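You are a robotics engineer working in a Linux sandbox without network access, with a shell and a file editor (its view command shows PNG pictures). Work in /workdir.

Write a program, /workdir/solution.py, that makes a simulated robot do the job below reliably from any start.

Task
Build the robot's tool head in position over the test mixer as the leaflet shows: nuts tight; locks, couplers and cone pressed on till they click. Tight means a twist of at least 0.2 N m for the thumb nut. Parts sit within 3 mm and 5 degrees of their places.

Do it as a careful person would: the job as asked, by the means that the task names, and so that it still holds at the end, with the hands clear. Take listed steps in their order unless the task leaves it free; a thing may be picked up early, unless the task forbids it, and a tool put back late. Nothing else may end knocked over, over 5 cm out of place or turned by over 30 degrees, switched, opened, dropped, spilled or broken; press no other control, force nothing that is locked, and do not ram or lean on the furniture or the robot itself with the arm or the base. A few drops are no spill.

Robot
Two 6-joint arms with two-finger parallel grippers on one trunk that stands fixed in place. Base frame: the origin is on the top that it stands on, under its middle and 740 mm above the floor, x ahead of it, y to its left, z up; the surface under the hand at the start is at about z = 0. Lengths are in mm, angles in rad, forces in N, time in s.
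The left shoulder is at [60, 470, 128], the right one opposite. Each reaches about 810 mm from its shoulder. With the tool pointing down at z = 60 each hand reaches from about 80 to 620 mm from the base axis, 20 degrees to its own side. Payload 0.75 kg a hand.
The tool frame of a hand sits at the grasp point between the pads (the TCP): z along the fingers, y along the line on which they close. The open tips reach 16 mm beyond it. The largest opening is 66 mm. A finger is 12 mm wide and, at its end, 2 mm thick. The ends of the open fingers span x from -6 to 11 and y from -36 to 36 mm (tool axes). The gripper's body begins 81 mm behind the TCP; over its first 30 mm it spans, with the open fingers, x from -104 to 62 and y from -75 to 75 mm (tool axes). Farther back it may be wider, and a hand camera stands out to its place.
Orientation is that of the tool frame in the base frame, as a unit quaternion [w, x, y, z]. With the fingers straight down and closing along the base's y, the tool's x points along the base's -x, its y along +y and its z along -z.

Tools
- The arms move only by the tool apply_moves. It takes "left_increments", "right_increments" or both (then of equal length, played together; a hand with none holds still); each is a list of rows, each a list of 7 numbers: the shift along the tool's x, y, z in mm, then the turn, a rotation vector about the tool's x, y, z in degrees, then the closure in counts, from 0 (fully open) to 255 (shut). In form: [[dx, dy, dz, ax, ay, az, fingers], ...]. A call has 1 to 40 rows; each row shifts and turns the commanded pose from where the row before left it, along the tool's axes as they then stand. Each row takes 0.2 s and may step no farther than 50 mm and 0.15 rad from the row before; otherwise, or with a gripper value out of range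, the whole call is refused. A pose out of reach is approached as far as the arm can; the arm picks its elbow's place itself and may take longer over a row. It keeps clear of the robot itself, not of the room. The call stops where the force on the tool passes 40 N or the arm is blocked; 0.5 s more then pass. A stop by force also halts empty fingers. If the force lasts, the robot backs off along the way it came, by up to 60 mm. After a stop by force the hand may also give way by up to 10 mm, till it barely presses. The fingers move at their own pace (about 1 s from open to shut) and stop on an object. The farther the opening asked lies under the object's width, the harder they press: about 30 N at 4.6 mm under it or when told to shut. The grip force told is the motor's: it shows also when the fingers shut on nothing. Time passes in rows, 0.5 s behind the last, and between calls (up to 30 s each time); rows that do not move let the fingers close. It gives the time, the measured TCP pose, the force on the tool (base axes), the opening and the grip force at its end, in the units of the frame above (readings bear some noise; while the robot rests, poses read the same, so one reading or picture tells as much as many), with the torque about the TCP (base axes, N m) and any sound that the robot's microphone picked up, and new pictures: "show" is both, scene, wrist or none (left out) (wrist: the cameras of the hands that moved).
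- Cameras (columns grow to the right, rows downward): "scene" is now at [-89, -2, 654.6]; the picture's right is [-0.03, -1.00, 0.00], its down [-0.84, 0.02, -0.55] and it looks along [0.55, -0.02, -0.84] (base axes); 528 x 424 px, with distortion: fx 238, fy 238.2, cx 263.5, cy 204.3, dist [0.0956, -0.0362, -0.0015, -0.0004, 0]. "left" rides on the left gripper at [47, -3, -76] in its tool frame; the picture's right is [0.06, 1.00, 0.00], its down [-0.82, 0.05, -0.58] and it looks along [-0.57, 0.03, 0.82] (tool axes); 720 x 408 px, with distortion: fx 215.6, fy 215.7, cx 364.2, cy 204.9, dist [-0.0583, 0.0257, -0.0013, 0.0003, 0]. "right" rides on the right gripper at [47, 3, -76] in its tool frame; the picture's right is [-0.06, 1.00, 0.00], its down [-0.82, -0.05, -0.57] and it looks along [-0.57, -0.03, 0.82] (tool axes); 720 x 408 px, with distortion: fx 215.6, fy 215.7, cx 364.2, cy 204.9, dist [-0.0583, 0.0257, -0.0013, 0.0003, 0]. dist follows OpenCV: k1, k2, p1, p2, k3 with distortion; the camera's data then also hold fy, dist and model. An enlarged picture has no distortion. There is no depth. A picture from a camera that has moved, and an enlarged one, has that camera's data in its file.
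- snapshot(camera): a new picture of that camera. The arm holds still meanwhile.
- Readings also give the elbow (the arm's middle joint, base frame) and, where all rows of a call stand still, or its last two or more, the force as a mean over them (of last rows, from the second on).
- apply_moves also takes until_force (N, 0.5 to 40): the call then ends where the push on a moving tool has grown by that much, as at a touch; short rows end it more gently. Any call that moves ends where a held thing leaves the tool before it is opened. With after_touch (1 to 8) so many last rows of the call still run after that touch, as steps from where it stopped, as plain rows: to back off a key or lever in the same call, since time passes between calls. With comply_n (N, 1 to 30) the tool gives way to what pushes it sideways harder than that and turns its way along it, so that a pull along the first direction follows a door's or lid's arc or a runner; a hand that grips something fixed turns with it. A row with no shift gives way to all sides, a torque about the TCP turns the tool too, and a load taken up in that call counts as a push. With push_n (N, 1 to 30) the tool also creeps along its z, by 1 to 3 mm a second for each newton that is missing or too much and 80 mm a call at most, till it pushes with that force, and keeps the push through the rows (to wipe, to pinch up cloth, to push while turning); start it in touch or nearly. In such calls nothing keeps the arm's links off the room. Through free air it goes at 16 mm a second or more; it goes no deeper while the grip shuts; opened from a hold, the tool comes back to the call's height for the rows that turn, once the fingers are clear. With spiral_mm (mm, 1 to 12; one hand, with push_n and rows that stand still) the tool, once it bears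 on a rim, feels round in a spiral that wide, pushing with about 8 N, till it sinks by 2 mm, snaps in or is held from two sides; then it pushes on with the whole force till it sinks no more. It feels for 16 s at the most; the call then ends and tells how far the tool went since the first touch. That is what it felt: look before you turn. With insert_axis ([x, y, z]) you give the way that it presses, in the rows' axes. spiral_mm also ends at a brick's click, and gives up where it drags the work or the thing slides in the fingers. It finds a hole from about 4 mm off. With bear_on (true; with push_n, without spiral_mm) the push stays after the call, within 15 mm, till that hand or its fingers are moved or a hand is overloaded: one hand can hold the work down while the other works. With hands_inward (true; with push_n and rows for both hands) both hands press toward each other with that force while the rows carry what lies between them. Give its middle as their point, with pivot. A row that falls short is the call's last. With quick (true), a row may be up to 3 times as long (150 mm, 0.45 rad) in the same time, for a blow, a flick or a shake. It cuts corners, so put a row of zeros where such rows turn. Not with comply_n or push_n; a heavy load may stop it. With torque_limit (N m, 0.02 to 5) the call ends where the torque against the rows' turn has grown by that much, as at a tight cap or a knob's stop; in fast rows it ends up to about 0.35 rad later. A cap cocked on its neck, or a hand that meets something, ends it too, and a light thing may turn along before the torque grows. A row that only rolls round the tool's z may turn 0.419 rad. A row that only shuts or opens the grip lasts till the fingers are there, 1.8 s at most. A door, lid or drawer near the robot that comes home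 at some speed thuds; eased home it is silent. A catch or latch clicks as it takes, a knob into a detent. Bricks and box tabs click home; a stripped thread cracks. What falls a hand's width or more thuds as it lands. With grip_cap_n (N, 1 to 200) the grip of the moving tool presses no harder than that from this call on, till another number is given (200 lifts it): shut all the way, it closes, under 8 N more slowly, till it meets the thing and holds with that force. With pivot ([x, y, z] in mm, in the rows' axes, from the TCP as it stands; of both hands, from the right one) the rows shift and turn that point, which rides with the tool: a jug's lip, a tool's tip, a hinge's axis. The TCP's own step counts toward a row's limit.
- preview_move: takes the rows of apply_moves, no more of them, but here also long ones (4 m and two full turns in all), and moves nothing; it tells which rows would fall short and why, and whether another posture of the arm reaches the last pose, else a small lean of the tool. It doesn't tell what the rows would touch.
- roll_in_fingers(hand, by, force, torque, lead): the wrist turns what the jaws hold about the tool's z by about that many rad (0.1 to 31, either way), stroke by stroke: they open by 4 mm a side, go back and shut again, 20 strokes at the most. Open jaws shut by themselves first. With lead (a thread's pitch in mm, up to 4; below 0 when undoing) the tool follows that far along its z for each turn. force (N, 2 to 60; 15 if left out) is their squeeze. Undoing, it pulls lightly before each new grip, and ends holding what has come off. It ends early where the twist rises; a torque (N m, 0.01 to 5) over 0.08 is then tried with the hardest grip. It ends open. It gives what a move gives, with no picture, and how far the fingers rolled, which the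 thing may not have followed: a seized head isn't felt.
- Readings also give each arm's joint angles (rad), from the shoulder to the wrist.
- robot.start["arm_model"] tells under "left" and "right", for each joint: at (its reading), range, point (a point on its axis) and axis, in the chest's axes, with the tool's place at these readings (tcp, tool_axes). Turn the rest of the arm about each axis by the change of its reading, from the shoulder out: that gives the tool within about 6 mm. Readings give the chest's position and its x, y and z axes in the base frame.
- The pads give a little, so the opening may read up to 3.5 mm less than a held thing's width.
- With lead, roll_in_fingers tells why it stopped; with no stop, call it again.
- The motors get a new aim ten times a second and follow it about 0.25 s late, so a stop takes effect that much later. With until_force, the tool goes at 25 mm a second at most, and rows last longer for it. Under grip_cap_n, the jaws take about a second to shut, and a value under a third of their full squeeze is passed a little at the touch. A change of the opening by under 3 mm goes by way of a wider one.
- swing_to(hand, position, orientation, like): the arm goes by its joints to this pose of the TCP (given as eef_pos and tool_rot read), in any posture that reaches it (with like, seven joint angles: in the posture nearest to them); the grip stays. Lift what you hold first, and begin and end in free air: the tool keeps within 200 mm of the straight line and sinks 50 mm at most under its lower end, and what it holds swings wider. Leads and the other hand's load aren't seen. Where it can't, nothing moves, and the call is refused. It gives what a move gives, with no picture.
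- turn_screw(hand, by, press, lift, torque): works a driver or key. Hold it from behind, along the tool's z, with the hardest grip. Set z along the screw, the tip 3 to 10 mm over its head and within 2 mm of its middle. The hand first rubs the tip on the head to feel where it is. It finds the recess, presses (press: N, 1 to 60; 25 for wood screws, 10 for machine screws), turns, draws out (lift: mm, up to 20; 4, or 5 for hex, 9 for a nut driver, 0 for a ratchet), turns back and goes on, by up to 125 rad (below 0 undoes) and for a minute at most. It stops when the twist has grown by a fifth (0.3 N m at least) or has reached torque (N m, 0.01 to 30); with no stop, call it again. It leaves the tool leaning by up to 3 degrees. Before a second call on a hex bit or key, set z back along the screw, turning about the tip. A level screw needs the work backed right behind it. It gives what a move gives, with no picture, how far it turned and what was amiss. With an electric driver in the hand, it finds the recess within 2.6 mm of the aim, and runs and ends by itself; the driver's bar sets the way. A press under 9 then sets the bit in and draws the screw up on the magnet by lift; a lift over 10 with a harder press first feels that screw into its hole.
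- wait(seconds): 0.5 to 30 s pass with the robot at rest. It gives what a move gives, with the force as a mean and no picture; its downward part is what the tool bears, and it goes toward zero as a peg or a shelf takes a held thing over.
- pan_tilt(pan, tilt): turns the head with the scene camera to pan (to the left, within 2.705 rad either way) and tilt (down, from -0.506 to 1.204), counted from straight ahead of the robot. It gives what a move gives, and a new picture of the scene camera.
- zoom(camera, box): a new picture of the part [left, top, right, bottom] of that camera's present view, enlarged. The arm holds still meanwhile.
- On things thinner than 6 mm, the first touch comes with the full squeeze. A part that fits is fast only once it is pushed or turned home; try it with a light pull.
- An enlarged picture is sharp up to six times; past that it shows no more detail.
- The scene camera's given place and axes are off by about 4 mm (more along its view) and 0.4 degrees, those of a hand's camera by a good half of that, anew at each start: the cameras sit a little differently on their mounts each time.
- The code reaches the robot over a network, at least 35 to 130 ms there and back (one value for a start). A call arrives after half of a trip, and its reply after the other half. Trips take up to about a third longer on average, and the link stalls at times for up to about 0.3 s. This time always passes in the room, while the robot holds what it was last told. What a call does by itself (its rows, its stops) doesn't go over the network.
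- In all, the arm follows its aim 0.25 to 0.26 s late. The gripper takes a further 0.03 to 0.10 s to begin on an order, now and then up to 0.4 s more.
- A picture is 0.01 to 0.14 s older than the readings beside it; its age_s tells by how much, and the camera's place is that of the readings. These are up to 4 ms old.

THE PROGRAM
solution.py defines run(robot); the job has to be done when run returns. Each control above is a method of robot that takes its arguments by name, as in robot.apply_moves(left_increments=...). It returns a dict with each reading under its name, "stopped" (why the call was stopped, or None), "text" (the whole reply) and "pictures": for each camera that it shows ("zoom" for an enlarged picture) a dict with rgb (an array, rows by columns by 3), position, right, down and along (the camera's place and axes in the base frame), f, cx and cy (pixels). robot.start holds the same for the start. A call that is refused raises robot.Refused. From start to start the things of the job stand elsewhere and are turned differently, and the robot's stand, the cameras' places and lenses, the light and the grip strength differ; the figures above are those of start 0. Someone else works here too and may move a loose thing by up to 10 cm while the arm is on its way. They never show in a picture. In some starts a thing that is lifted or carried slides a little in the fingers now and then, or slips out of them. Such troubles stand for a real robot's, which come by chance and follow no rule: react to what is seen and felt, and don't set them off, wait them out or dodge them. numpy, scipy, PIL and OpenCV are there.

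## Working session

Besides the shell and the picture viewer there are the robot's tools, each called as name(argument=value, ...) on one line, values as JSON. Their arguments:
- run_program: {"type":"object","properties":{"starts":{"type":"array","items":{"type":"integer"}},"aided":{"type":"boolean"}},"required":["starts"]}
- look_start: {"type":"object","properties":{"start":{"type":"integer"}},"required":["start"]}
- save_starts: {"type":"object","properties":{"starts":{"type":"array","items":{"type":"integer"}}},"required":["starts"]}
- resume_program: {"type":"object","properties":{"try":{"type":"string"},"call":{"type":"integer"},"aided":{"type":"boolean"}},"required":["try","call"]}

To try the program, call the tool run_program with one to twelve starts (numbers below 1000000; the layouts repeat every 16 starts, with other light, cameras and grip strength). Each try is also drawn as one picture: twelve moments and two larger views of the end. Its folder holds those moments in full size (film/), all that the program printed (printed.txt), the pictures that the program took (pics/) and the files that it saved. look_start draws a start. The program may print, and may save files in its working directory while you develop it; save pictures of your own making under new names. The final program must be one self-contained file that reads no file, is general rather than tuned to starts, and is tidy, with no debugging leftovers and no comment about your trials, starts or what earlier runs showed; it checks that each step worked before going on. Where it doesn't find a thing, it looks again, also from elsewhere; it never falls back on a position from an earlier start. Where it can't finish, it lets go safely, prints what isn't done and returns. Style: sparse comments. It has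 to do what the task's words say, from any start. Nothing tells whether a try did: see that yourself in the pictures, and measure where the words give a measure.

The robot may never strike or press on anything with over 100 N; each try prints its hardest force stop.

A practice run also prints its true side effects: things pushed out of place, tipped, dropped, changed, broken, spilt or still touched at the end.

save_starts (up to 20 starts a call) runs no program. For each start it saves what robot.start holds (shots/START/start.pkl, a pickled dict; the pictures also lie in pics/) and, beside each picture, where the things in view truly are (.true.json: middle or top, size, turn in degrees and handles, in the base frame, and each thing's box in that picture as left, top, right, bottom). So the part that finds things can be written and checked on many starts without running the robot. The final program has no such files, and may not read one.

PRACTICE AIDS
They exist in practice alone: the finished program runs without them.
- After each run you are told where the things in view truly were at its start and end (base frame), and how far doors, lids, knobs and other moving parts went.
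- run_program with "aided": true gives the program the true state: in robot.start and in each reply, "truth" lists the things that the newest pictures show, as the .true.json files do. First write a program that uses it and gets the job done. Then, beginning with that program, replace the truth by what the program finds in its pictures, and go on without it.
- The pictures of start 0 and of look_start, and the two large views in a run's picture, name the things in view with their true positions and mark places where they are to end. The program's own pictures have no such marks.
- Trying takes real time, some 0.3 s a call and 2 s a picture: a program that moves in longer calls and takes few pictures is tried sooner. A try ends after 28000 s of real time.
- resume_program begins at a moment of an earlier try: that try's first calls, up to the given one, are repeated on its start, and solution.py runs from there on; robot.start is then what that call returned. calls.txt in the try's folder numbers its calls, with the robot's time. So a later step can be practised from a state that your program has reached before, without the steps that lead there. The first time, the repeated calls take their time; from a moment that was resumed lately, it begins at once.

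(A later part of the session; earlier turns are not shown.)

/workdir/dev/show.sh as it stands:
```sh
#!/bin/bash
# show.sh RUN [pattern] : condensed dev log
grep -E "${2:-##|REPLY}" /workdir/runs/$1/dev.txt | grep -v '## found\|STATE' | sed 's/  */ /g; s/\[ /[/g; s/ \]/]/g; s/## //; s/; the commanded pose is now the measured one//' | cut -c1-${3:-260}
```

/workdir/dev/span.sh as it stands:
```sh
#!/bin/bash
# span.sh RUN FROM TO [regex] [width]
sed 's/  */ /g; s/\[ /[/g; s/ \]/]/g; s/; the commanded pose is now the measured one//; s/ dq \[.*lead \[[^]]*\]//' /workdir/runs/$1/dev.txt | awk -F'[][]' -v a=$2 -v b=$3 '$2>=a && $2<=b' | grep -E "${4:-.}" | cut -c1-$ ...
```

run_program(starts=[8,9,10,11,12,14,15,17,22,29])

```text
start 8: the program ran to its end; ended at 760 s after 435 calls; force stops 0; side effects: none; picture: runs/031_start8/film.png
truly, at the start (base frame, mm): setting vial middle [255.0, 42.0, 31.0], turned -117.0 degrees; carrier plate middle [349.0, 182.0, 43.0], turned -100.0 degrees; gripper finger middle [265.0, -285.0, 35.0], turned -90.0 degrees; gripper finger middle [265.0, -340.0, 35.0], turned -90.0 degrees; gripper body middle [142.0, 102.0, 17.0], turned -73.0 degrees; finger sensor middle [325.0, -285.0, 23.0], turned -90.0 degrees; spacer sleeve middle [138.0, 229.0, 10.0], turned -62.0 degrees; finger sensor middle [325.0, -340.0, 23.0], turned -90.0 degrees; spacer sleeve middle [232.0, 354.0, 10.0], turned -65.0 degrees; flange bar middle [558.0, 31.0, 10.0], turned -100.0 degrees; air coupler middle [265.0, -405.0, 26.0], turned -90.0 degrees; thumb nut middle [192.0, -496.0, 7.0], turned -97.0 degrees; dock lock middle [343.0, -224.0, 9.0], turned -89.0 degrees; air coupler middle [325.0, -405.0, 26.0], turned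 -90.0 degrees; thumb nut middle [302.0, -484.0, 7.0], turned -66.0 degrees; dock lock middle [428.0, -333.0, 9.0], turned -60.0 degrees
truly, at the end (base frame, mm): setting vial middle [290.0, -99.0, 47.0], turned -147.0 degrees; carrier plate middle [290.0, -101.0, 137.0], turned -90.0 degrees; gripper finger middle [290.0, -77.0, 87.0], turned 90.0 degrees; gripper finger middle [290.0, -124.0, 87.0], turned -90.0 degrees; gripper body middle [290.0, -100.0, 121.0], turned -90.0 degrees; finger sensor middle [311.0, -120.0, 141.0], turned -60.0 degrees; spacer sleeve middle [291.0, -53.0, 148.0], turned -100.0 degrees; finger sensor middle [312.0, -79.0, 141.0], turned 0.0 degrees; spacer sleeve middle [290.0, -148.0, 148.0], turned -65.0 degrees; flange bar middle [558.0, 31.0, 10.0], turned -100.0 degrees; air coupler middle [268.0, -120.0, 144.0], turned -15.0 degrees; thumb nut middle [192.0, -496.0, 7.0], turned -97.0 degrees; dock lock middle [290.0, -18.0, 113.0], turned -104.0 degrees; air coupler middle [268.0, -80.0, 144.0], turned -45.0 degrees; thumb nut middle [302.0, -484.0, 7.0], turned -66.0 degrees; dock lock middle [290.0, -182.0, 113.0], turned -134.0 degrees
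Stopped because no hand gets at the flange bar. Not mounted or not fast: 1 flange bar, 2 thumb nut, 1 changer cone

start 9: the program ran to its end; ended at 1750 s after 942 calls; force stops 0; side effects: none; picture: runs/031_start9/film.png
truly, at the start (base frame, mm): setting vial middle [178.0, 65.0, 31.0], turned -65.0 degrees; carrier plate middle [350.0, 220.0, 43.0], turned -75.0 degrees; gripper finger middle [265.0, -235.0, 35.0], turned -90.0 degrees; gripper finger middle [265.0, -290.0, 35.0], turned -90.0 degrees; gripper body middle [160.0, 241.0, 17.0], turned -61.0 degrees; finger sensor middle [325.0, -235.0, 23.0], turned -90.0 degrees; spacer sleeve middle [182.0, 334.0, 10.0], turned -92.0 degrees; finger sensor middle [325.0, -290.0, 23.0], turned -90.0 degrees; spacer sleeve middle [284.0, 366.0, 10.0], turned -116.0 degrees; flange bar middle [487.0, 228.0, 10.0], turned -106.0 degrees; air coupler middle [265.0, -355.0, 26.0], turned -90.0 degrees; thumb nut middle [241.0, -440.0, 7.0], turned -101.0 degrees; dock lock middle [364.0, -247.0, 9.0], turned -78.0 degrees; air coupler middle [325.0, -355.0, 26.0], turned -90.0 degrees; thumb nut middle [372.0, -476.0, 7.0], turned -102.0 degrees; dock lock middle [445.0, -284.0, 9.0], turned -114.0 degrees
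truly, at the end (base frame, mm): setting vial middle [290.0, -50.0, 47.0], turned -81.0 degrees; carrier plate middle [290.0, -49.0, 137.0], turned -90.0 degrees; gripper finger middle [290.0, -25.0, 87.0], turned -90.0 degrees; gripper finger middle [290.0, -73.0, 87.0], turned -90.0 degrees; gripper body middle [290.0, -49.0, 121.0], turned -90.0 degrees; finger sensor middle [312.0, -29.0, 140.0], turned -46.0 degrees; spacer sleeve middle [290.0, -97.0, 148.0], turned -135.0 degrees; finger sensor middle [311.0, -70.0, 140.0], turned -61.0 degrees; spacer sleeve middle [290.0, -1.0, 148.0], turned -144.0 degrees; flange bar middle [290.0, -50.0, 168.0], turned 90.0 degrees; air coupler middle [269.0, -29.0, 144.0], turned -61.0 degrees; thumb nut middle [290.0, -1.0, 173.0], turned 86.0 degrees; dock lock middle [290.0, -132.0, 113.0], turned 12.0 degrees; air coupler middle [269.0, -69.0, 144.0], turned -29.0 degrees; thumb nut middle [289.0, -97.0, 173.0], turned -26.0 degrees; dock lock middle [290.0, 32.0, 113.0], turned -84.0 degrees

start 10: the program ran to its end; ended at 1600 s after 880 calls; force stops 0; side effects: none; picture: runs/031_start10/film.png
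truly, at the start (base frame, mm): setting vial middle [198.0, 48.0, 31.0], turned -77.0 degrees; carrier plate middle [348.0, 183.0, 43.0], turned -89.0 degrees; gripper finger middle [265.0, -285.0, 35.0], turned -90.0 degrees; gripper finger middle [265.0, -340.0, 35.0], turned -90.0 degrees; gripper body middle [258.0, 195.0, 17.0], turned -73.0 degrees; finger sensor middle [325.0, -285.0, 23.0], turned -90.0 degrees; spacer sleeve middle [192.0, 339.0, 10.0], turned -116.0 degrees; finger sensor middle [325.0, -340.0, 23.0], turned -90.0 degrees; spacer sleeve middle [442.0, 232.0, 10.0], turned -79.0 degrees; flange bar middle [465.0, 129.0, 10.0], turned -104.0 degrees; air coupler middle [265.0, -405.0, 26.0], turned -90.0 degrees; thumb nut middle [194.0, -490.0, 7.0], turned -54.0 degrees; dock lock middle [336.0, -219.0, 9.0], turned -64.0 degrees; air coupler middle [325.0, -405.0, 26.0], turned -90.0 degrees; thumb nut middle [353.0, -486.0, 7.0], turned -109.0 degrees; dock lock middle [457.0, -257.0, 9.0], turned -70.0 degrees
truly, at the end (base frame, mm): setting vial middle [291.0, -99.0, 47.0], turned -92.0 degrees; carrier plate middle [289.0, -99.0, 137.0], turned -90.0 degrees; gripper body middle [289.0, -99.0, 121.0], turned -90.0 degrees; finger sensor middle [310.0, -120.0, 140.0], turned -60.0 degrees; spacer sleeve middle [289.0, -147.0, 148.0], turned -130.0 degrees; finger sensor middle [311.0, -79.0, 140.0], turned 0.0 degrees; spacer sleeve middle [290.0, -52.0, 148.0], turned -96.0 degrees; flange bar middle [290.0, -99.0, 168.0], turned -90.0 degrees; air coupler middle [268.0, -119.0, 144.0], turned -15.0 degrees; thumb nut middle [289.0, -51.0, 173.0], turned -73.0 degrees; dock lock middle [290.0, -18.0, 113.0], turned -64.0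 degrees; air coupler middle [268.0, -79.0, 144.0], turned -45.0 degrees; thumb nut middle [289.0, -147.0, 173.0], turned -161.0 degrees; dock lock middle [290.0, -182.0, 113.0], turned -156.0 degrees; changer cone middle [290.0, -99.0, 182.0], turned -150.0 degrees; tool head leaflet middle [596.0, -432.0, 133.0], turned -90.0 degrees

start 11: the program ran to its end; ended at 2349 s after 1373 calls; force stops 0; side effects: none; picture: runs/031_start11/film.png
truly, at the start (base frame, mm): setting vial middle [118.0, -67.0, 31.0], turned -128.0 degrees; carrier plate middle [344.0, 115.0, 43.0], turned -91.0 degrees; gripper finger middle [265.0, -285.0, 35.0], turned -90.0 degrees; gripper finger middle [265.0, -340.0, 35.0], turned -90.0 degrees; gripper body middle [164.0, 194.0, 17.0], turned -117.0 degrees; finger sensor middle [325.0, -285.0, 23.0], turned -90.0 degrees; spacer sleeve middle [282.0, 351.0, 10.0], turned -103.0 degrees; finger sensor middle [325.0, -340.0, 23.0], turned -90.0 degrees; spacer sleeve middle [447.0, 213.0, 10.0], turned -107.0 degrees; flange bar middle [464.0, 111.0, 10.0], turned -75.0 degrees; air coupler middle [265.0, -405.0, 26.0], turned -90.0 degrees; thumb nut middle [192.0, -425.0, 7.0], turned -79.0 degrees; dock lock middle [405.0, -276.0, 9.0], turned -60.0 degrees; air coupler middle [325.0, -405.0, 26.0], turned -90.0 degrees; thumb nut middle [284.0, -483.0, 7.0], turned -55.0 degrees; dock lock middle [364.0, -356.0, 9.0], turned -62.0 degrees
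truly, at the end (base frame, mm): setting vial middle [290.0, -100.0, 47.0], turned -174.0 degrees; carrier plate middle [290.0, -100.0, 137.0], turned 90.0 degrees; gripper body middle [290.0, -100.0, 121.0], turned -90.0 degrees; finger sensor middle [312.0, -121.0, 141.0], turned -60.0 degrees; spacer sleeve middle [290.0, -149.0, 148.0], turned -120.0 degrees; finger sensor middle [312.0, -80.0, 141.0], turned 0.0 degrees; spacer sleeve middle [290.0, -53.0, 148.0], turned -127.0 degrees; flange bar middle [290.0, -101.0, 168.0], turned -91.0 degrees; air coupler middle [269.0, -120.0, 144.0], turned -15.0 degrees; thumb nut middle [290.0, -148.0, 173.0], turned -28.0 degrees; dock lock middle [290.0, -18.0, 113.0], turned 1.0 degrees; air coupler middle [269.0, -80.0, 144.0], turned -36.0 degrees; thumb nut middle [291.0, -53.0, 173.0], turned -146.0 degrees; dock lock middle [290.0, -182.0, 113.0], turned 12.0 degrees; changer cone middle [290.0, -101.0, 182.0], turned 167.0 degrees

start 12: the program ran to its end; ended at 1640 s after 914 calls; force stops 0; side effects: none; picture: runs/031_start12/film.png
truly, at the start (base frame, mm): setting vial middle [365.0, -41.0, 31.0], turned -110.0 degrees; carrier plate middle [333.0, 120.0, 43.0], turned -97.0 degrees; gripper finger middle [265.0, -285.0, 35.0], turned -90.0 degrees; gripper finger middle [265.0, -340.0, 35.0], turned -90.0 degrees; gripper body middle [187.0, 177.0, 17.0], turned -52.0 degrees; finger sensor middle [325.0, -285.0, 23.0], turned -90.0 degrees; spacer sleeve middle [139.0, 284.0, 10.0], turned -74.0 degrees; finger sensor middle [325.0, -340.0, 23.0], turned -90.0 degrees; spacer sleeve middle [382.0, 251.0, 10.0], turned -125.0 degrees; flange bar middle [448.0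, 74.0, 10.0], turned -62.0 degrees; air coupler middle [265.0, -405.0, 26.0], turned -90.0 degrees; thumb nut middle [195.0, -456.0, 7.0], turned -73.0 degrees; dock lock middle [482.0, -184.0, 9.0], turned -96.0 degrees; air coupler middle [325.0, -405.0, 26.0], turned -90.0 degrees; thumb nut middle [345.0, -530.0, 7.0], turned -57.0 degrees; dock lock middle [410.0, -275.0, 9.0], turned -68.0 degrees
truly, at the end (base frame, mm): setting vial middle [290.0, -100.0, 47.0], turned -64.0 degrees; carrier plate middle [290.0, -99.0, 137.0], turned 90.0 degrees; gripper body middle [290.0, -99.0, 121.0], turned -91.0 degrees; finger sensor middle [311.0, -79.0, 140.0], turned -30.0 degrees; spacer sleeve middle [290.0, -147.0, 148.0], turned -61.0 degrees; finger sensor middle [312.0, -119.0, 140.0], turned -91.0 degrees; spacer sleeve middle [290.0, -52.0, 148.0], turned -125.0 degrees; flange bar middle [290.0, -100.0, 168.0], turned -90.0 degrees; air coupler middle [268.0, -118.0, 144.0], turned -14.0 degrees; thumb nut middle [290.0, -51.0, 173.0], turned -134.0 degrees; dock lock middle [290.0, -18.0, 113.0], turned -80.0 degrees; air coupler middle [269.0, -78.0, 144.0], turned -90.0 degrees; thumb nut middle [290.0, -147.0, 173.0], turned 21.0 degrees; dock lock middle [290.0, -182.0, 113.0], turned -156.0 degrees; changer cone middle [290.0, -100.0, 182.0], turned 111.0 degrees; tool head leaflet middle [568.0, -477.0, 133.0], turned -84.0 degrees

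start 14: the program ran to its end; ended at 1485 s after 865 calls; force stops 0; side effects: none; picture: runs/031_start14/film.png
truly, at the start (base frame, mm): setting vial middle [189.0, 118.0, 31.0], turned -88.0 degrees; carrier plate middle [371.0, 266.0, 43.0], turned -89.0 degrees; gripper finger middle [265.0, -185.0, 35.0], turned -90.0 degrees; gripper finger middle [265.0, -240.0, 35.0], turned -90.0 degrees; gripper body middle [117.0, 153.0, 17.0], turned -95.0 degrees; finger sensor middle [325.0, -185.0, 23.0], turned -90.0 degrees; spacer sleeve middle [212.0, 348.0, 10.0], turned -100.0 degrees; finger sensor middle [325.0, -240.0, 23.0], turned -90.0 degrees; spacer sleeve middle [375.0, 406.0, 10.0], turned -75.0 degrees; flange bar middle [450.0, 173.0, 10.0], turned -114.0 degrees; air coupler middle [265.0, -305.0, 26.0], turned -90.0 degrees; thumb nut middle [219.0, -284.0, 7.0], turned -106.0 degrees; dock lock middle [458.0, -79.0, 9.0], turned -122.0 degrees; air coupler middle [325.0, -305.0, 26.0], turned -90.0 degrees; thumb nut middle [337.0, -375.0, 7.0], turned -94.0 degrees; dock lock middle [467.0, -225.0, 9.0], turned -65.0 degrees
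truly, at the end (base frame, mm): setting vial middle [289.0, 0.0, 47.0], turned -72.0 degrees; carrier plate middle [289.0, 1.0, 137.0], turned -90.0 degrees; gripper finger middle [289.0, -23.0, 87.0], turned -90.0 degrees; gripper finger middle [289.0, 25.0, 87.0], turned 90.0 degrees; gripper body middle [290.0, 1.0, 121.0], turned -90.0 degrees; finger sensor middle [311.0, -19.0, 140.0], turned -75.0 degrees; spacer sleeve middle [289.0, 48.0, 148.0], turned -159.0 degrees; finger sensor middle [312.0, 21.0, 140.0], turned -74.0 degrees; spacer sleeve middle [289.0, -47.0, 148.0], turned -155.0 degrees; flange bar middle [289.0, 0.0, 168.0], turned -90.0 degrees; air coupler middle [268.0, -19.0, 144.0], turned -45.0 degrees; thumb nut middle [289.0, -47.0, 173.0], turned -128.0 degrees; dock lock middle [290.0, 82.0, 113.0], turned -77.0 degrees; air coupler middle [268.0, 21.0, 144.0], turned -60.0 degrees; thumb nut middle [289.0, 49.0, 173.0], turned -104.0 degrees; dock lock middle [290.0, -82.0, 113.0], turned -26.0 degrees

start 15: the program ran to its end; ended at 1703 s after 936 calls; force stops 1, the hardest at 40 N; side effects: none; picture: runs/031_start15/film.png
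truly, at the start (base frame, mm): setting vial middle [222.0, 164.0, 31.0], turned -60.0 degrees; carrier plate middle [346.0, 209.0, 43.0], turned -92.0 degrees; gripper finger middle [265.0, -185.0, 35.0], turned -90.0 degrees; gripper finger middle [265.0, -240.0, 35.0], turned -90.0 degrees; gripper body middle [132.0, 187.0, 17.0], turned -84.0 degrees; finger sensor middle [325.0, -185.0, 23.0], turned -90.0 degrees; spacer sleeve middle [253.0, 450.0, 10.0], turned -93.0 degrees; finger sensor middle [325.0, -240.0, 23.0], turned -90.0 degrees; spacer sleeve middle [189.0, 431.0, 10.0], turned -61.0 degrees; flange bar middle [502.0, 151.0, 10.0], turned -105.0 degrees; air coupler middle [265.0, -305.0, 26.0], turned -90.0 degrees; thumb nut middle [132.0, -341.0, 7.0], turned -56.0 degrees; dock lock middle [491.0, -128.0, 9.0], turned -85.0 degrees; air coupler middle [325.0, -305.0, 26.0], turned -90.0 degrees; thumb nut middle [371.0, -365.0, 7.0], turned -79.0 degrees; dock lock middle [359.0, -128.0, 9.0], turned -58.0 degrees
truly, at the end (base frame, mm): setting vial middle [290.0, 1.0, 47.0], turned -61.0 degrees; carrier plate middle [290.0, 0.0, 137.0], turned 90.0 degrees; gripper finger middle [290.0, -24.0, 87.0], turned -91.0 degrees; gripper finger middle [290.0, 24.0, 87.0], turned 90.0 degrees; gripper body middle [289.0, -1.0, 121.0], turned -90.0 degrees; finger sensor middle [311.0, 19.0, 140.0], turned -45.0 degrees; spacer sleeve middle [290.0, 48.0, 148.0], turned 176.0 degrees; finger sensor middle [310.0, -21.0, 140.0], turned -74.0 degrees; spacer sleeve middle [290.0, -48.0, 148.0], turned -111.0 degrees; flange bar middle [290.0, 1.0, 168.0], turned -91.0 degrees; air coupler middle [268.0, -21.0, 144.0], turned -45.0 degrees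; thumb nut middle [290.0, 48.0, 173.0], turned 13.0 degrees; dock lock middle [290.0, 82.0, 113.0], turned -69.0 degrees; air coupler middle [268.0, 19.0, 144.0], turned -60.0 degrees; thumb nut middle [290.0, -48.0, 173.0], turned -34.0 degrees; dock lock middle [290.0, -82.0, 113.0], turned 107.0 degrees

start 17: the program ran to its end; ended at 871 s after 494 calls; force stops 0; side effects: none; picture: runs/031_start17/film.png
truly, at the start (base frame, mm): setting vial middle [181.0, 67.0, 31.0], turned -97.0 degrees; carrier plate middle [355.0, 135.0, 43.0], turned -92.0 degrees; gripper finger middle [265.0, -285.0, 35.0], turned -90.0 degrees; gripper finger middle [265.0, -340.0, 35.0], turned -90.0 degrees; gripper body middle [159.0, 186.0, 17.0], turned -82.0 degrees; finger sensor middle [325.0, -285.0, 23.0], turned -90.0 degrees; spacer sleeve middle [243.0, 325.0, 10.0], turned -66.0 degrees; finger sensor middle [325.0, -340.0, 23.0], turned -90.0 degrees; spacer sleeve middle [428.0, 238.0, 10.0], turned -54.0 degrees; flange bar middle [455.0, 41.0, 10.0], turned -92.0 degrees; air coupler middle [265.0, -405.0, 26.0], turned -90.0 degrees; thumb nut middle [177.0, -397.0, 7.0], turned -119.0 degrees; dock lock middle [410.0, -296.0, 9.0], turned -89.0 degrees; air coupler middle [325.0, -405.0, 26.0], turned -90.0 degrees; thumb nut middle [218.0, -533.0, 7.0], turned -87.0 degrees; dock lock middle [425.0, -217.0, 9.0], turned -100.0 degrees
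truly, at the end (base frame, mm): setting vial middle [291.0, -99.0, 47.0], turned -112.0 degrees; carrier plate middle [290.0, -99.0, 137.0], turned -90.0 degrees; gripper finger middle [290.0, -76.0, 87.0], turned 91.0 degrees; gripper finger middle [290.0, -123.0, 87.0], turned -90.0 degrees; gripper body middle [290.0, -99.0, 121.0], turned -90.0 degrees; finger sensor middle [312.0, -118.0, 141.0], turned -59.0 degrees; spacer sleeve middle [290.0, -147.0, 148.0], turned -82.0 degrees; finger sensor middle [312.0, -79.0, 141.0], turned 1.0 degrees; spacer sleeve middle [289.0, -52.0, 148.0], turned -85.0 degrees; flange bar middle [545.0, 47.0, 10.0], turned -117.0 degrees; air coupler middle [269.0, -79.0, 144.0], turned -45.0 degrees; thumb nut middle [177.0, -397.0, 7.0], turned -119.0 degrees; dock lock middle [290.0, -18.0, 113.0], turned -133.0 degrees; air coupler middle [269.0, -119.0, 144.0], turned -14.0 degrees; thumb nut middle [218.0, -533.0, 7.0], turned -87.0 degrees; dock lock middle [290.0, -182.0, 113.0], turned -55.0 degrees
Stopped because no hand gets at the flange bar. Not mounted or not fast: 1 flange bar, 2 thumb nut, 1 changer cone

start 22: the program ran to its end; ended at 1599 s after 858 calls; force stops 0; side effects: none; picture: runs/031_start22/film.png
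truly, at the start (base frame, mm): setting vial middle [241.0, 59.0, 31.0], turned -75.0 degrees; carrier plate middle [359.0, 162.0, 43.0], turned -93.0 degrees; gripper finger middle [265.0, -285.0, 35.0], turned -90.0 degrees; gripper finger middle [265.0, -340.0, 35.0], turned -90.0 degrees; gripper body middle [151.0, 192.0, 17.0], turned -105.0 degrees; finger sensor middle [325.0, -285.0, 23.0], turned -90.0 degrees; spacer sleeve middle [185.0, 311.0, 10.0], turned -58.0 degrees; finger sensor middle [325.0, -340.0, 23.0], turned -90.0 degrees; spacer sleeve middle [377.0, 345.0, 10.0], turned -80.0 degrees; flange bar middle [445.0, 196.0, 10.0], turned -107.0 degrees; air coupler middle [265.0, -405.0, 26.0], turned -90.0 degrees; thumb nut middle [271.0, -555.0, 7.0], turned -78.0 degrees; dock lock middle [382.0, -247.0, 9.0], turned -52.0 degrees; air coupler middle [325.0, -405.0, 26.0], turned -90.0 degrees; thumb nut middle [239.0, -473.0, 7.0], turned -113.0 degrees; dock lock middle [432.0, -353.0, 9.0], turned -108.0 degrees
truly, at the end (base frame, mm): setting vial middle [290.0, -99.0, 47.0], turned -90.0 degrees; carrier plate middle [290.0, -100.0, 137.0], turned -90.0 degrees; gripper finger middle [290.0, -124.0, 87.0], turned 90.0 degrees; gripper finger middle [290.0, -76.0, 87.0], turned -90.0 degrees; gripper body middle [290.0, -100.0, 121.0], turned -90.0 degrees; finger sensor middle [312.0, -121.0, 140.0], turned -60.0 degrees; spacer sleeve middle [290.0, -148.0, 148.0], turned -72.0 degrees; finger sensor middle [312.0, -80.0, 140.0], turned 0.0 degrees; spacer sleeve middle [290.0, -53.0, 148.0], turned 174.0 degrees; flange bar middle [290.0, -101.0, 168.0], turned -90.0 degrees; air coupler middle [268.0, -120.0, 144.0], turned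 -14.0 degrees; thumb nut middle [290.0, -148.0, 173.0], turned -46.0 degrees; dock lock middle [290.0, -18.0, 113.0], turned 113.0 degrees; air coupler middle [268.0, -80.0, 144.0], turned -44.0 degrees; thumb nut middle [290.0, -52.0, 173.0], turned -171.0 degrees; dock lock middle [290.0, -182.0, 113.0], turned -162.0 degrees

start 29: the program ran to its end; ended at 1623 s after 917 calls; force stops 0; side effects: none; picture: runs/031_start29/film.png
truly, at the start (base frame, mm): setting vial middle [198.0, -12.0, 31.0], turned -87.0 degrees; carrier plate middle [331.0, 116.0, 43.0], turned -90.0 degrees; gripper finger middle [265.0, -285.0, 35.0], turned -90.0 degrees; gripper finger middle [265.0, -340.0, 35.0], turned -90.0 degrees; gripper body middle [185.0, 176.0, 17.0], turned -122.0 degrees; finger sensor middle [325.0, -285.0, 23.0], turned -90.0 degrees; spacer sleeve middle [366.0, 255.0, 10.0], turned -72.0 degrees; finger sensor middle [325.0, -340.0, 23.0], turned -90.0 degrees; spacer sleeve middle [437.0, 226.0, 10.0], turned -59.0 degrees; flange bar middle [496.0, 114.0, 10.0], turned -103.0 degrees; air coupler middle [265.0, -405.0, 26.0], turned -90.0 degrees; thumb nut middle [179.0, -478.0, 7.0], turned -84.0 degrees; dock lock middle [484.0, -274.0, 9.0], turned -94.0 degrees; air coupler middle [325.0, -405.0, 26.0], turned -90.0 degrees; thumb nut middle [202.0, -383.0, 7.0], turned -65.0 degrees; dock lock middle [393.0, -369.0, 9.0], turned -63.0 degrees
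truly, at the end (base frame, mm): setting vial middle [290.0, -101.0, 47.0], turned -103.0 degrees; carrier plate middle [290.0, -100.0, 137.0], turned 90.0 degrees; gripper body middle [290.0, -100.0, 121.0], turned -90.0 degrees; finger sensor middle [312.0, -79.0, 140.0], turned 1.0 degrees; spacer sleeve middle [290.0, -147.0, 148.0], turned -107.0 degrees; finger sensor middle [311.0, -120.0, 140.0], turned -61.0 degrees; spacer sleeve middle [290.0, -52.0, 148.0], turned -74.0 degrees; flange bar middle [290.0, -100.0, 168.0], turned -90.0 degrees; air coupler middle [269.0, -120.0, 144.0], turned -15.0 degrees; thumb nut middle [290.0, -52.0, 173.0], turned -51.0 degrees; dock lock middle [290.0, -18.0, 113.0], turned -154.0 degrees; air coupler middle [269.0, -80.0, 144.0], turned -45.0 degrees; thumb nut middle [290.0, -148.0, 173.0], turned -64.0 degrees; dock lock middle [290.0, -182.0, 113.0], turned 12.0 degrees; changer cone middle [290.0, -100.0, 182.0], turned -59.0 degrees; tool head leaflet middle [639.0, -413.0, 133.0], turned -96.0 degrees
```

```bash
cd /workdir; for s in 8 9 10 11 12 14 15 17 22 29; do echo "== $s"; dev/show.sh 031_start$s 'TROUBLE|REPLY|felt|SLID|pressed 0' 170 | grep -v "heard: snap$\|heard: tock\|went since" | awk '/SLID/{ split($0,a,"[][ ]+"); m=0; for(i=5;i<=10;i++){v=a[i]<0?-a[i]:a[i]; if(v>m)m=v}; if(m<2.6) next} {print}'; done
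```

```text
== 8
[403] TROUBLE no hand gets at the flange bar
[410] TROUBLE no hand gets at the flange bar
[415] TROUBLE no hand gets at the flange bar
[420] TROUBLE no hand gets at the flange bar
[425] TROUBLE no hand gets at the flange bar
[430] TROUBLE no hand gets at the flange bar
[435] TROUBLE no hand gets at the flange bar
== 9
[48] TROUBLE the setting vial is not where it was
[191] SLID 0.90 [-0.6 0.1 0.3 -0.1 6.9 0.]
[247] felt gripper body [0.2 -1.9 0.3]
[248] SLID 0.85 [0. 0. -0. 0.1 4. 0.2]
[323] felt air coupler [0.3 -1. -0.8]
[449] felt flange bar [-2.3 1.1 -0.4]
[659] SLID 0.89 [1.3 -0.1 2.4 0. 8.2 0.]
[712] TROUBLE the right hand does not get to its place
[743] TROUBLE the right hand does not get to its place
[756] TROUBLE the right hand does not get to its place
== 10
[181] SLID 0.92 [1.5 -0.3 -3.8 -0.1 0.4 -0.]
[187] felt dock lock [-0.2 -0.1 3.4]
[191] felt dock lock [0. -0.6 3.]
[193] REPLY heard: pop
[226] felt dock lock [0.3 -1.4 0.8]
[657] TROUBLE the thumb nut is not where it was
== 11
[50] TROUBLE the right hand does not get to its place
[179] TROUBLE the right hand does not get to its place
[264] SLID 0.86 [-1. 0. 1. -0.1 7.6 0.]
[273] REPLY heard: pop
[292] pressed 0 25 [-0.3 -0.3 31.6]
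[559] felt flange bar [-0.7 -0.7 -1.2]
[583] TROUBLE the right hand does not get to its place
[606] REPLY heard: thud / stopped in row 16 (right hand): the held thing left the tool
[606] TROUBLE the thumb nut slipped from the fingers
[636] felt thumb nut [6. 4.8 3.3]
[639] REPLY heard: thud
[641] TROUBLE the thumb nut did not stay on its seat
[672] felt thumb nut [-0.1 -0.3 -12.1]
[673] SLID 0.70 [-1.7 -0.2 -6.7 -0. -3.3 0.]
[1105] TROUBLE the thumb nut is not fast
== 12
[162] felt gripper finger [1. 0.9 43.2]
[163] SLID 0.82 [0.1 -0.2 -3.4 0.4 3.2 -0.1]
[193] SLID 0.96 [1.8 -0.2 -4.2 -0. -0.1 -0.]
[200] felt dock lock [-0.8 -1.1 3.]
[202] REPLY heard: pop
[212] TROUBLE no hand gets at the dock lock
[292] felt gripper body [0.1 2.6 -0.3]
[490] felt flange bar [-0.5 0.5 -1.6]
[710] TROUBLE the right hand does not get to its place
== 14
[158] TROUBLE the dock lock is not where it was
[178] SLID 0.89 [-0.6 0. 0.7 0. 8. -0.]
[246] felt gripper body [1.2 -1.6 0.3]
== 15
[184] TROUBLE no hand gets at the dock lock
[212] felt dock lock [-0.2 4.4 -3.6]
[216] REPLY heard: pop
[228] pressed 0 19 [0.6 -2.8 26.2]
[267] felt gripper body [0.2 -0.8 -0.1]
[673] TROUBLE the thumb nut is not fast
[892] TROUBLE the thumb nut is not fast
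== 17
[131] SLID 0.86 [-1.8 -0.1 4.4 0.2 1.5 -0.1]
[167] felt gripper finger [0.8 3.7 43.4]
[182] felt gripper finger [-1.8 2.1 0.4]
[206] SLID 0.86 [-0.9 0. 1.4 -0.1 8. 0.]
[280] felt gripper body [-0.6 1.7 0.2]
[462] TROUBLE the flange bar is not where it was
[469] TROUBLE no hand gets at the flange bar
[474] TROUBLE no hand gets at the flange bar
[479] TROUBLE no hand gets at the flange bar
[484] TROUBLE no hand gets at the flange bar
[489] TROUBLE no hand gets at the flange bar
[494] TROUBLE no hand gets at the flange bar
== 22
[198] SLID 0.94 [1.3 0.2 -2.9 0.1 -0.3 0.]
[205] felt dock lock [-0.3 1.4 -1.3]
[208] REPLY heard: pop
[222] pressed 0 25 [-0.2 0.3 27.4]
[475] felt flange bar [-1.7 -0.9 -0.8]
== 29
[160] felt gripper finger [-0. 0.4 44.8]
[172] felt gripper finger [0.7 0.8 45.1]
[203] SLID 0.90 [-0.6 0.1 0.8 -0. 7.3 0.]
[277] felt gripper body [-1. -0.4 0.5]
[404] felt spacer sleeve [-1.2 0.3 -0.]
```

```bash
cd /workdir; dev/span.sh 031_start10 178 232 'went|##|REPLY|slid' 150; echo; dev/span.sh 031_start11 262 294 'went|##|REPLY|slid' 150
```

```text
[178] went r [287.9 -173.2 157.2] miss [-0.6 1.3 -0.2] [0.1 0.1 0.] F [0.8 1.7 5.3] w 16.40
[179] slid 0.94 [0.1 -0.2 -1.5 -0.1 -4.9 -0.] snug 0.81
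[180] went r [288.3 -172.9 143.] miss [0.6 0.9 -0.3] [-0.1 -0.1 -0.2] F [-1.3 -1. 3.3] w 16.40
[181] slid 0.92 [1.5 -0.3 -3.8 -0.1 0.4 -0.] snug 0.62
[181] ## SLID 0.92 [1.5 -0.3 -3.8 -0.1 0.4 -0.]
[182] went r [287.9 -172.5 136.9] miss [-0.6 -0.1 -0.1] [0. 0.1 -0.] F [5.8 10.8 -0.2] w 16.40
[183] went r [287.9 -172.5 127.8] miss [0.2 -0.3 1.2] [-0. -0.1 -0.1] F [1.5 1.9 5.8] w 16.40
[184] REPLY heard: snap
[184] went r [287.9 -172.5 118.8] miss [-0.2 -0.4 5.4] [0.2 -0.4 -0.1] F [2.8 6.6 20.3] w 16.40
[185] went r [287.9 -172.5 118.8] miss [-0.2 -0.4 5.4] [0.2 -0.3 0.] F [-1.2 2.3 18.2] w 16.40
[185] ## lowered dock lock [-0.1 -0.4 3.9]
[186] REPLY the right tool went since the first touch: [-0.1, 0.1, -0.5]
[187] ## felt dock lock [-0.2 -0.1 3.4]
[188] slid 0.95 [0.5 0. -0.5 -0.1 0.9 -0.] snug 0.93
[188] ## stands [0. -0.4 3.6] 0.35
[189] went r [287.9 -172.4 117.1] miss [-0.2 -0.4 6.6] [0.4 -0.3 0.2] F [0.3 3. 18.9] w 16.40
[189] ## lowered dock lock [-0.2 -0.3 3.6]
[190] REPLY the right tool went since the first touch: [-0.4, 0.0, -0.8]
[191] ## felt dock lock [0. -0.6 3.]
[192] slid 0.99 [0.1 -0. -0.9 -0. -0.4 -0.] snug 0.91
[192] ## stands [-0.1 -0.6 3.2] 1.22
[192] ## pressed 1 4 [-5. -8.6 -9.6]
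[193] REPLY heard: pop
[193] went r [287.4 -173. 123.4] miss [0.1 0.1 0.8] [-0. 0.1 -0.1] F [-3.8 -6.3 -7.3] w 16.40
[195] went r [287.6 -172.5 148.4] miss [0.4 0.4 0.8] [0.2 -0.1 0.2] F [-0.6 -0.7 -8.2] w 28.60
[196] ## checked dock lock 0.95 [0.1 0.9 3.7]
[197] went r [287.5 -180.9 168.6] miss [0.1 -0.2 0.8] [-0.1 -0.3 0.1] F [7.4 10.1 3.4] w 28.60
[200] went r [287.5 -180.9 146.6] miss [0.7 -0.3 1.3] [0.1 -0.1 -0.3] F [0.8 1.3 5.3] w 0.00
[201] REPLY heard: snap
[201] went r [287.5 -180.9 134.6] miss [0.4 -0.6 3.6] [-0. -0.2 0.] F [-0.8 -3.2 17.7] w 0.00
[201] ## pressed 1 7 [-0.8 -3.2 17.7]
[202] went r [287.5 -180.9 168.6] miss [-0.5 -0.4 -0.4] [0.1 -0.2 0.4] F [-1.7 -1.1 -7.3] w 0.00
[203] ## carry dock lock right 9.12 [333.3 -216.4 0.] [287.2 -15.3 104.] lean 30.00
[204] went r [333.3 -219.8 86.6] miss [-0.9 -0.1 -1.4] [0. -0.2 -0.] F [2.5 -0.4 6.6] w 40.00
[207] went r [333.8 -219.3 43.6] miss [0.7 0.3 1.] [-0.1 -0.1 -0.1] F [2. 1.4 5.6] w 29.00
[209] went r [333.7 -220.1 43.6] miss [0.1 1.1 -0.] [0.3 0.1 0.3] F [2.8 2.2 5.2] w 29.00
[210] went r [333.7 -220.1 24.6] miss [-0.4 0.9 0.5] [0.1 0.2 0.4] F [1.7 0.9 5.9] w 29.00
[211] ## gripped dock lock 16.70
[212] went r [333.5 -219.9 29.8] miss [0.6 -0.1 -1.3] [-0.4 0.1 -0.] F [-1.6 -0.2 -8.8] w 16.70
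[213] went r [334.2 -219.9 73.6] miss [0.5 -1.2 -0.3] [-0.2 0.2 -0.1] F [0.7 1.2 -9.1] w 16.70
[214] went r [287.2 -18.6 160.4] miss [-0.6 -1.8 -1.] [-0.2 0.2 -0.3] F [2.7 1.3 6.] w 16.70
[215] slid 0.49 [8.1 0.2 8.9 -0.1 -13. 0.1] snug 0.00
[216] went r [287.2 -18.6 146.4] miss [-0.4 -0.9 0.6] [-0.3 0.2 -0.1] F [1.5 2.4 5.8] w 16.70
[217] slid 0.75 [0. -0.1 0.2 -0. 4.1 0.] snug 0.67
[218] went r [287.1 -18.3 144.5] miss [-1.7 -0.7 -1.] [-0. 0.2 0.3] F [1.1 1.2 5.3] w 16.70
[219] went r [287.1 -18.3 144.5] miss [-0.2 -0.6 -2.1] [0.1 -0.1 0.2] F [1.3 3.3 6.] w 16.70
[220] went r [287.1 -18.3 144.5] miss [-1.4 -2.3 -2.4] [-0.3 0.2 0.4] F [-0.7 -0.8 1.5] w 16.70
[221] went r [287.1 -18.3 144.5] miss [-1.2 -2.1 -0.9] [-0.5 0.3 0.2] F [-4.5 -5.5 0.8] w 16.70
[222] went r [287.1 -18.3 144.5] miss [0.7 0.1 -0.6] [0.1 -0.2 0.3] F [-1.2 -3.3 1.9] w 16.70
[223] went r [287.1 -18.3 135.] miss [2.6 3.1 6.] [0.6 -0.4 -0.] F [1.1 1.6 9.4] w 16.70
[224] went r [287.1 -18.3 135.] miss [2.6 3.8 5.7] [0.9 -0.4 -0.3] F [4.4 4.1 9.8] w 16.70
[224] ## lowered dock lock [2.6 4. 12.7]
[225] REPLY the right tool went since the first touch: [-2.5, -5.7, -12.0] / heard: snap / stopped in row 2 (right hand): it sank and bears again, or 
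[226] ## felt dock lock [0.3 -1.4 0.8]
[227] slid 0.77 [-0.2 0.2 -0.5 -0.1 6.2 0.1] snug 0.72
[227] ## stands [0.5 -1.1 0.7] 2.07
[227] ## pressed 1 4 [-3.9 -5.9 -5.6]
[228] went r [287.5 -20.1 128.9] miss [-0.3 -0.5 -0.3] [-0.1 0.1 -0.] F [-5.3 -3.2 -11.9] w 16.70
[230] went r [287.7 -20.7 152.9] miss [-0.2 -0.8 -0.8] [-0.1 -0. -0.1] F [-0.8 -0.4 -7.4] w 28.70
[231] ## checked dock lock 0.73 [0.2 -0.6 0.]
[231] ## STATE 4 call 231
[231] ## carry gripper body left 3.32 [252.8 197.3 -0.] [160. 0. 0.] lean 0.00
[232] went r [270. -560. 290.] miss [-0.4 -0.5 -0.4] [-0.2 -0.1 -0.1] F [-5.9 4.1 -9.3] w 28.70

[262] slid 0.92 [-1.6 -0.3 3.9 -0. 10.3 0.] snug 0.88
[263] went r [290.3 -174.7 145.2] miss [-0.3 -0.3 0.9] [-0.2 -0. 0.3] F [1.3 1.4 5.7] w 16.90
[264] slid 0.86 [-1. 0. 1. -0.1 7.6 0.] snug 0.60
[264] ## SLID 0.86 [-1. 0. 1. -0.1 7.6 0.]
[265] went r [290.3 -177.5 144.3] miss [0. 1.1 -1.8] [-0.1 0.1 -0.] F [0.7 2.4 5.1] w 16.90
[266] went r [290.3 -177.5 144.3] miss [-1.3 -1.2 -4.9] [-0.3 0.3 0.2] F [-1.9 -0.5 -0.2] w 16.90
[267] went r [290.3 -177.5 144.3] miss [-0.1 -0.8 -0.3] [0.2 -0.1 0.] F [-1.6 0.1 3.7] w 16.90
[268] went r [290.3 -177.5 135.] miss [1.6 0.6 1.9] [0.2 0. -0.1] F [1.6 0.4 5.6] w 16.90
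[269] went r [290.3 -177.5 126.] miss [0.4 0.9 2.1] [0.1 0.1 -0.] F [0.6 -1.1 7.5] w 16.90
[270] went r [290.3 -177.5 124.7] miss [0.5 0.9 3.] [0.2 0. -0.] F [-0.7 -0.7 6.2] w 16.90
[270] ## lowered dock lock [0.4 0.9 -0.]
[271] slid 0.83 [0. 0. -0. -0. 0.3 0.] snug 0.82
[271] ## stands [0.8 0.5 -0.] 0.21
[272] REPLY heard: snap
[272] went r [290.3 -177.5 123.7] miss [-0.2 1.7 2.7] [0.2 0.1 0.1] F [3.3 3.1 12.5] w 16.90
[272] ## pressed 1 7 [3.3 3.1 12.5]
[273] REPLY heard: pop
[273] went r [290.1 -175.8 126.9] miss [-0.1 -0.3 0.4] [-0.1 0.1 -0.] F [-2.3 -2.9 -1.6] w 16.90
[275] went r [289.9 -176.1 151.4] miss [-1. -2. 1.2] [-0. 0.1 0.3] F [0.2 1. -7.8] w 28.80
[276] ## checked dock lock 0.89 [0.1 0.1 1.9]
[277] went r [270. -560. 290.] miss [-0.2 -1. -0.5] [0.1 -0.4 -0.1] F [-5.8 4.6 -8.3] w 28.80
[278] went l [289.7 -11.9 168.6] miss [-0.4 1.6 -0.2] [-0.1 -0.1 -0.3] F [-7.6 17.8 -6.4] w 62.70
[281] went l [289.7 -11.9 146.6] miss [-0.9 2.5 -3.1] [0.4 0.2 -0.] F [2.2 -3.6 4.9] w 0.00
[282] went l [289.7 -11.9 146.6] miss [0.1 1.3 -3.4] [0.5 0.1 -0.] F [2.1 -4.7 6.7] w 0.00
[283] went l [289.7 -11.9 146.6] miss [-0.8 1.6 -2.] [0.6 0.2 -0.2] F [6.4 -12.8 1.7] w 0.00
[284] went l [289.7 -11.9 146.6] miss [-0. 0.9 0.3] [0.1 -0. 0.1] F [-2. 2. -4.5] w 0.00
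[285] went l [289.7 -11.9 134.6] miss [-0.3 -0.8 4.1] [-0.4 -0.1 0.1] F [2.8 -7.1 18.3] w 0.00
[286] went l [289.7 -11.9 131.6] miss [-0.2 -0.7 7.1] [-0.5 -0.1 0.1] F [1.8 -7.1 18.8] w 0.00
[287] went l [289.7 -11.9 128.6] miss [-0.1 -0.7 10.] [-0.7 -0.4 -0.] F [-1. -0.2 17.8] w 0.00
[288] went l [289.7 -11.9 125.6] miss [-0. -0.8 13.1] [-1.1 -0.1 -0.2] F [-3.3 6.5 16.3] w 0.00
[289] went l [289.7 -11.9 122.6] miss [0. -0.9 16.1] [-1.2 -0.3 -0.2] F [1.3 -0.1 24.] w 0.00
[290] went l [289.7 -11.9 119.6] miss [0.1 -1. 19.1] [-1.6 -0.6 -0.2] F [-1.8 6. 24.4] w 0.00
[291] went l [289.7 -11.9 116.6] miss [0.1 -1. 22.] [-1.8 -0.8 0.] F [-7.9 16.4 20.2] w 0.00
[292] went l [289.7 -11.9 113.6] miss [0.2 -1.1 25.1] [-2. -0.9 -0.1] F [-0.3 -0.3 31.6] w 0.00
[292] ## pressed 0 25 [-0.3 -0.3 31.6]
[293] went l [289.7 -11.9 168.6] miss [1. -0.2 0.7] [0.1 0. -0.] F [-9.4 17.9 -6.9] w 0.00
```

```bash
cd /workdir; grep -h "held dock lock" runs/031_start10/dev.txt runs/031_start11/dev.txt | sed 's/  */ /g' | cut -c1-110; for r in runs/028_start*; do grep -B1 "held dock lock" $r/dev.txt | grep slid | sed 's/  */ /g' | awk '{printf "%s/%s ", $3, $NF}'; echo; done; echo; for r in runs/031_start*; do grep -B1 "held dock lock" $r/dev.txt | grep slid | sed 's/  */ /g' | awk '{printf "%s/%s ", $3, $NF}'; echo; done; cat dev/mont.py
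```

```text
[179] fit#57 held dock lock 0.81 21 x [ 0.3 0.3 -0.1 -0. -0.6 -0. ] sd [0.2 0.1 0.4 0.4 0.4 0.5]
[181] fit#59 held dock lock 0.92 42 x [ 1.5 -0.3 -3.8 -0.1 0.4 -0. ] sd [0.1 0.1 0.3 0.3 0.3 0.5]
[188] fit#61 held dock lock 0.93 40 x [ 0.3 0. -0.3 -0.1 0.6 -0.1] sd [0.1 0.1 0.3 0.4 0.3 0.5]
[192] fit#62 held dock lock 0.91 40 x [ 0.1 0.1 -0.4 -0.2 0.4 -0.1] sd [0.1 0.1 0.3 0.4 0.3 0.5]
[215] fit#68 held dock lock 0.00 0 x [0. 0. 0. 0. 0. 0.] sd [0.6 0.4 0.4 0.4 0.7 0.5]
[217] fit#70 held dock lock 0.67 27 x [ 0.4 -0.1 -0.1 0. 0.1 -0. ] sd [0.1 0.1 0.3 0.4 0.7 0.5]
[227] fit#72 held dock lock 0.72 31 x [ 0.1 0.1 -0.2 -0. 0. 0. ] sd [0.1 0.1 0.3 0.4 0.5 0.5]
[231] fit#66 held dock lock 0.86 19 x [ 0.1 -0.4 0.4 0. 0.2 0. ] sd [0.2 0.1 0.3 0.4 0.5 0.5]
[233] fit#68 held dock lock 0.72 25 x [-0.1 0.3 -0.1 -0.1 0.2 0. ] sd [0.2 0.1 0.4 0.4 0.5 0.5]
[242] fit#70 held dock lock 0.50 20 x [ 0.1 0. 0. 0. 0.1 -0. ] sd [0.2 0.1 0.4 0.4 0.6 0.5]
[262] fit#75 held dock lock 0.88 20 x [ 0.8 -0.2 0.4 -0.1 0.4 0. ] sd [0.2 0.1 0.3 0.4 0.5 0.5]
[264] fit#77 held dock lock 0.86 49 x [-1. 0. 1. -0.1 7.6 0. ] sd [0.2 0.1 0.3 0.3 0.4 0.5]
[271] fit#79 held dock lock 0.82 45 x [ 0. 0. -0. -0. 0.2 0. ] sd [0.1 0.1 0.2 0.4 0.4 0.5]
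0.91/0.70 0.88/0.77 0.88/0.76 0.84/0.73 0.79/0.79 0.65/0.78 
0.91/0.92 0.89/0.92 0.58/0.68 0.91/0.90 0.91/0.88 0.89/0.80 
0.93/0.92 0.96/0.74 0.96/0.94 0.92/0.85 0.86/0.80 0.75/0.69 
0.97/0.86 0.87/0.79 0.86/0.80 0.90/0.84 0.92/0.89 0.69/0.57 
0.90/0.77 0.85/0.75 0.92/0.79 0.96/0.75 0.95/0.85 0.93/0.91 
0.95/0.90 0.86/0.81 0.88/0.83 0.95/0.88 0.86/0.85 0.84/0.82 

0.94/0.81 0.92/0.62 0.95/0.93 0.99/0.91 0.49/0.00 0.75/0.67 0.77/0.72 
0.89/0.86 0.68/0.72 0.66/0.50 0.92/0.88 0.86/0.60 0.83/0.82 
0.91/0.82 0.96/0.73 0.99/0.90 0.96/0.90 0.89/0.73 0.80/0.70 
0.97/0.88 0.89/0.58 0.86/0.72 0.94/0.00 0.78/0.69 0.74/0.59 
0.90/0.93 0.91/0.86 0.85/0.86 0.86/0.78 0.78/0.67 0.00/0.00 
0.92/0.90 0.87/0.78 0.86/0.63 0.96/0.77 0.88/0.80 0.83/0.68 
0.94/0.95 0.91/0.86 0.82/0.65 0.86/0.85 0.94/0.62 0.92/0.86 
0.95/0.91 0.90/0.61 0.87/0.78 0.97/0.95 0.90/0.80 0.62/0.55 
0.97/0.94 0.90/0.88 0.88/0.70 0.92/0.90 0.87/0.73 0.77/0.68 
0.96/0.90 0.90/0.58 0.88/0.87 0.84/0.84 0.93/0.64 0.67/0.71 
import sys
from PIL import Image, ImageDraw
def mont(files,out,cols=2,scale=1.0):
    ims=[Image.open(f).convert('RGB') for f in files]
    ims=[i.resize((int(i.width*scale),int(i.height*scale)),Image.LANCZOS) for i in ims]
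    w=max(i.width for i in ims);h=max(i.height for i in ims)
    rows=(len(ims)+cols-1)//cols
    M=Image.new('RGB',(w*cols,h*rows))
    for k,i in enumerate(ims):
        M.paste(i,(k%cols*w,k//cols*h))
        ImageDraw.Draw(M).text((k%cols*w+3,k//cols*h+3),files[k].split('/')[-1],fill=(0,255,0))
    M.save(out)
if __name__=='__main__':
    mont(sys.argv[4:],sys.argv[1],int(sys.argv[2]),float(sys.argv[3]))
```

```bash
cd /workdir; cat dev/fitlib.py; python3 dev/mont.py dev/m.png 2 1.0 runs/031_start10/fits/057.jpg runs/031_start10/fits/059.jpg runs/031_start11/fits/077.jpg runs/031_start11/fits/079.jpg
```

```text
import os; os.environ['OMP_NUM_THREADS']=os.environ['OPENBLAS_NUM_THREADS']='1'
import sys,glob,pickle,time; sys.path[:0]=['/workdir/dev','/workdir/src']
import rec,draw
from e_arm import *
np.set_printoptions(precision=1,suppress=True,linewidth=200)
K6=np.array([1,1,1,57.3,57.3,57.3]); _L={}
def getfit(run,k):
    d='/workdir/runs/'+run
    if d not in _L: _L[d]=rec.load(d)
    L=_L[d]; F=pickle.load(open(f'{d}/fits/{k:03d}.pkl','rb'))
    base=int(open(d+'/dev.txt').readline().split(']')[0][1:]); base=base if base>30 else 0
    n=F['call']-base
    while L[n][0]!='zoom': n-=1
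    pic=Picture(rec.rgb(L[n][2]['pictures']['zoom'])); pic.cam=F['cam']; pic.mask=cv2.imdecode(F['mask'],0)>0
    return pic,F
```

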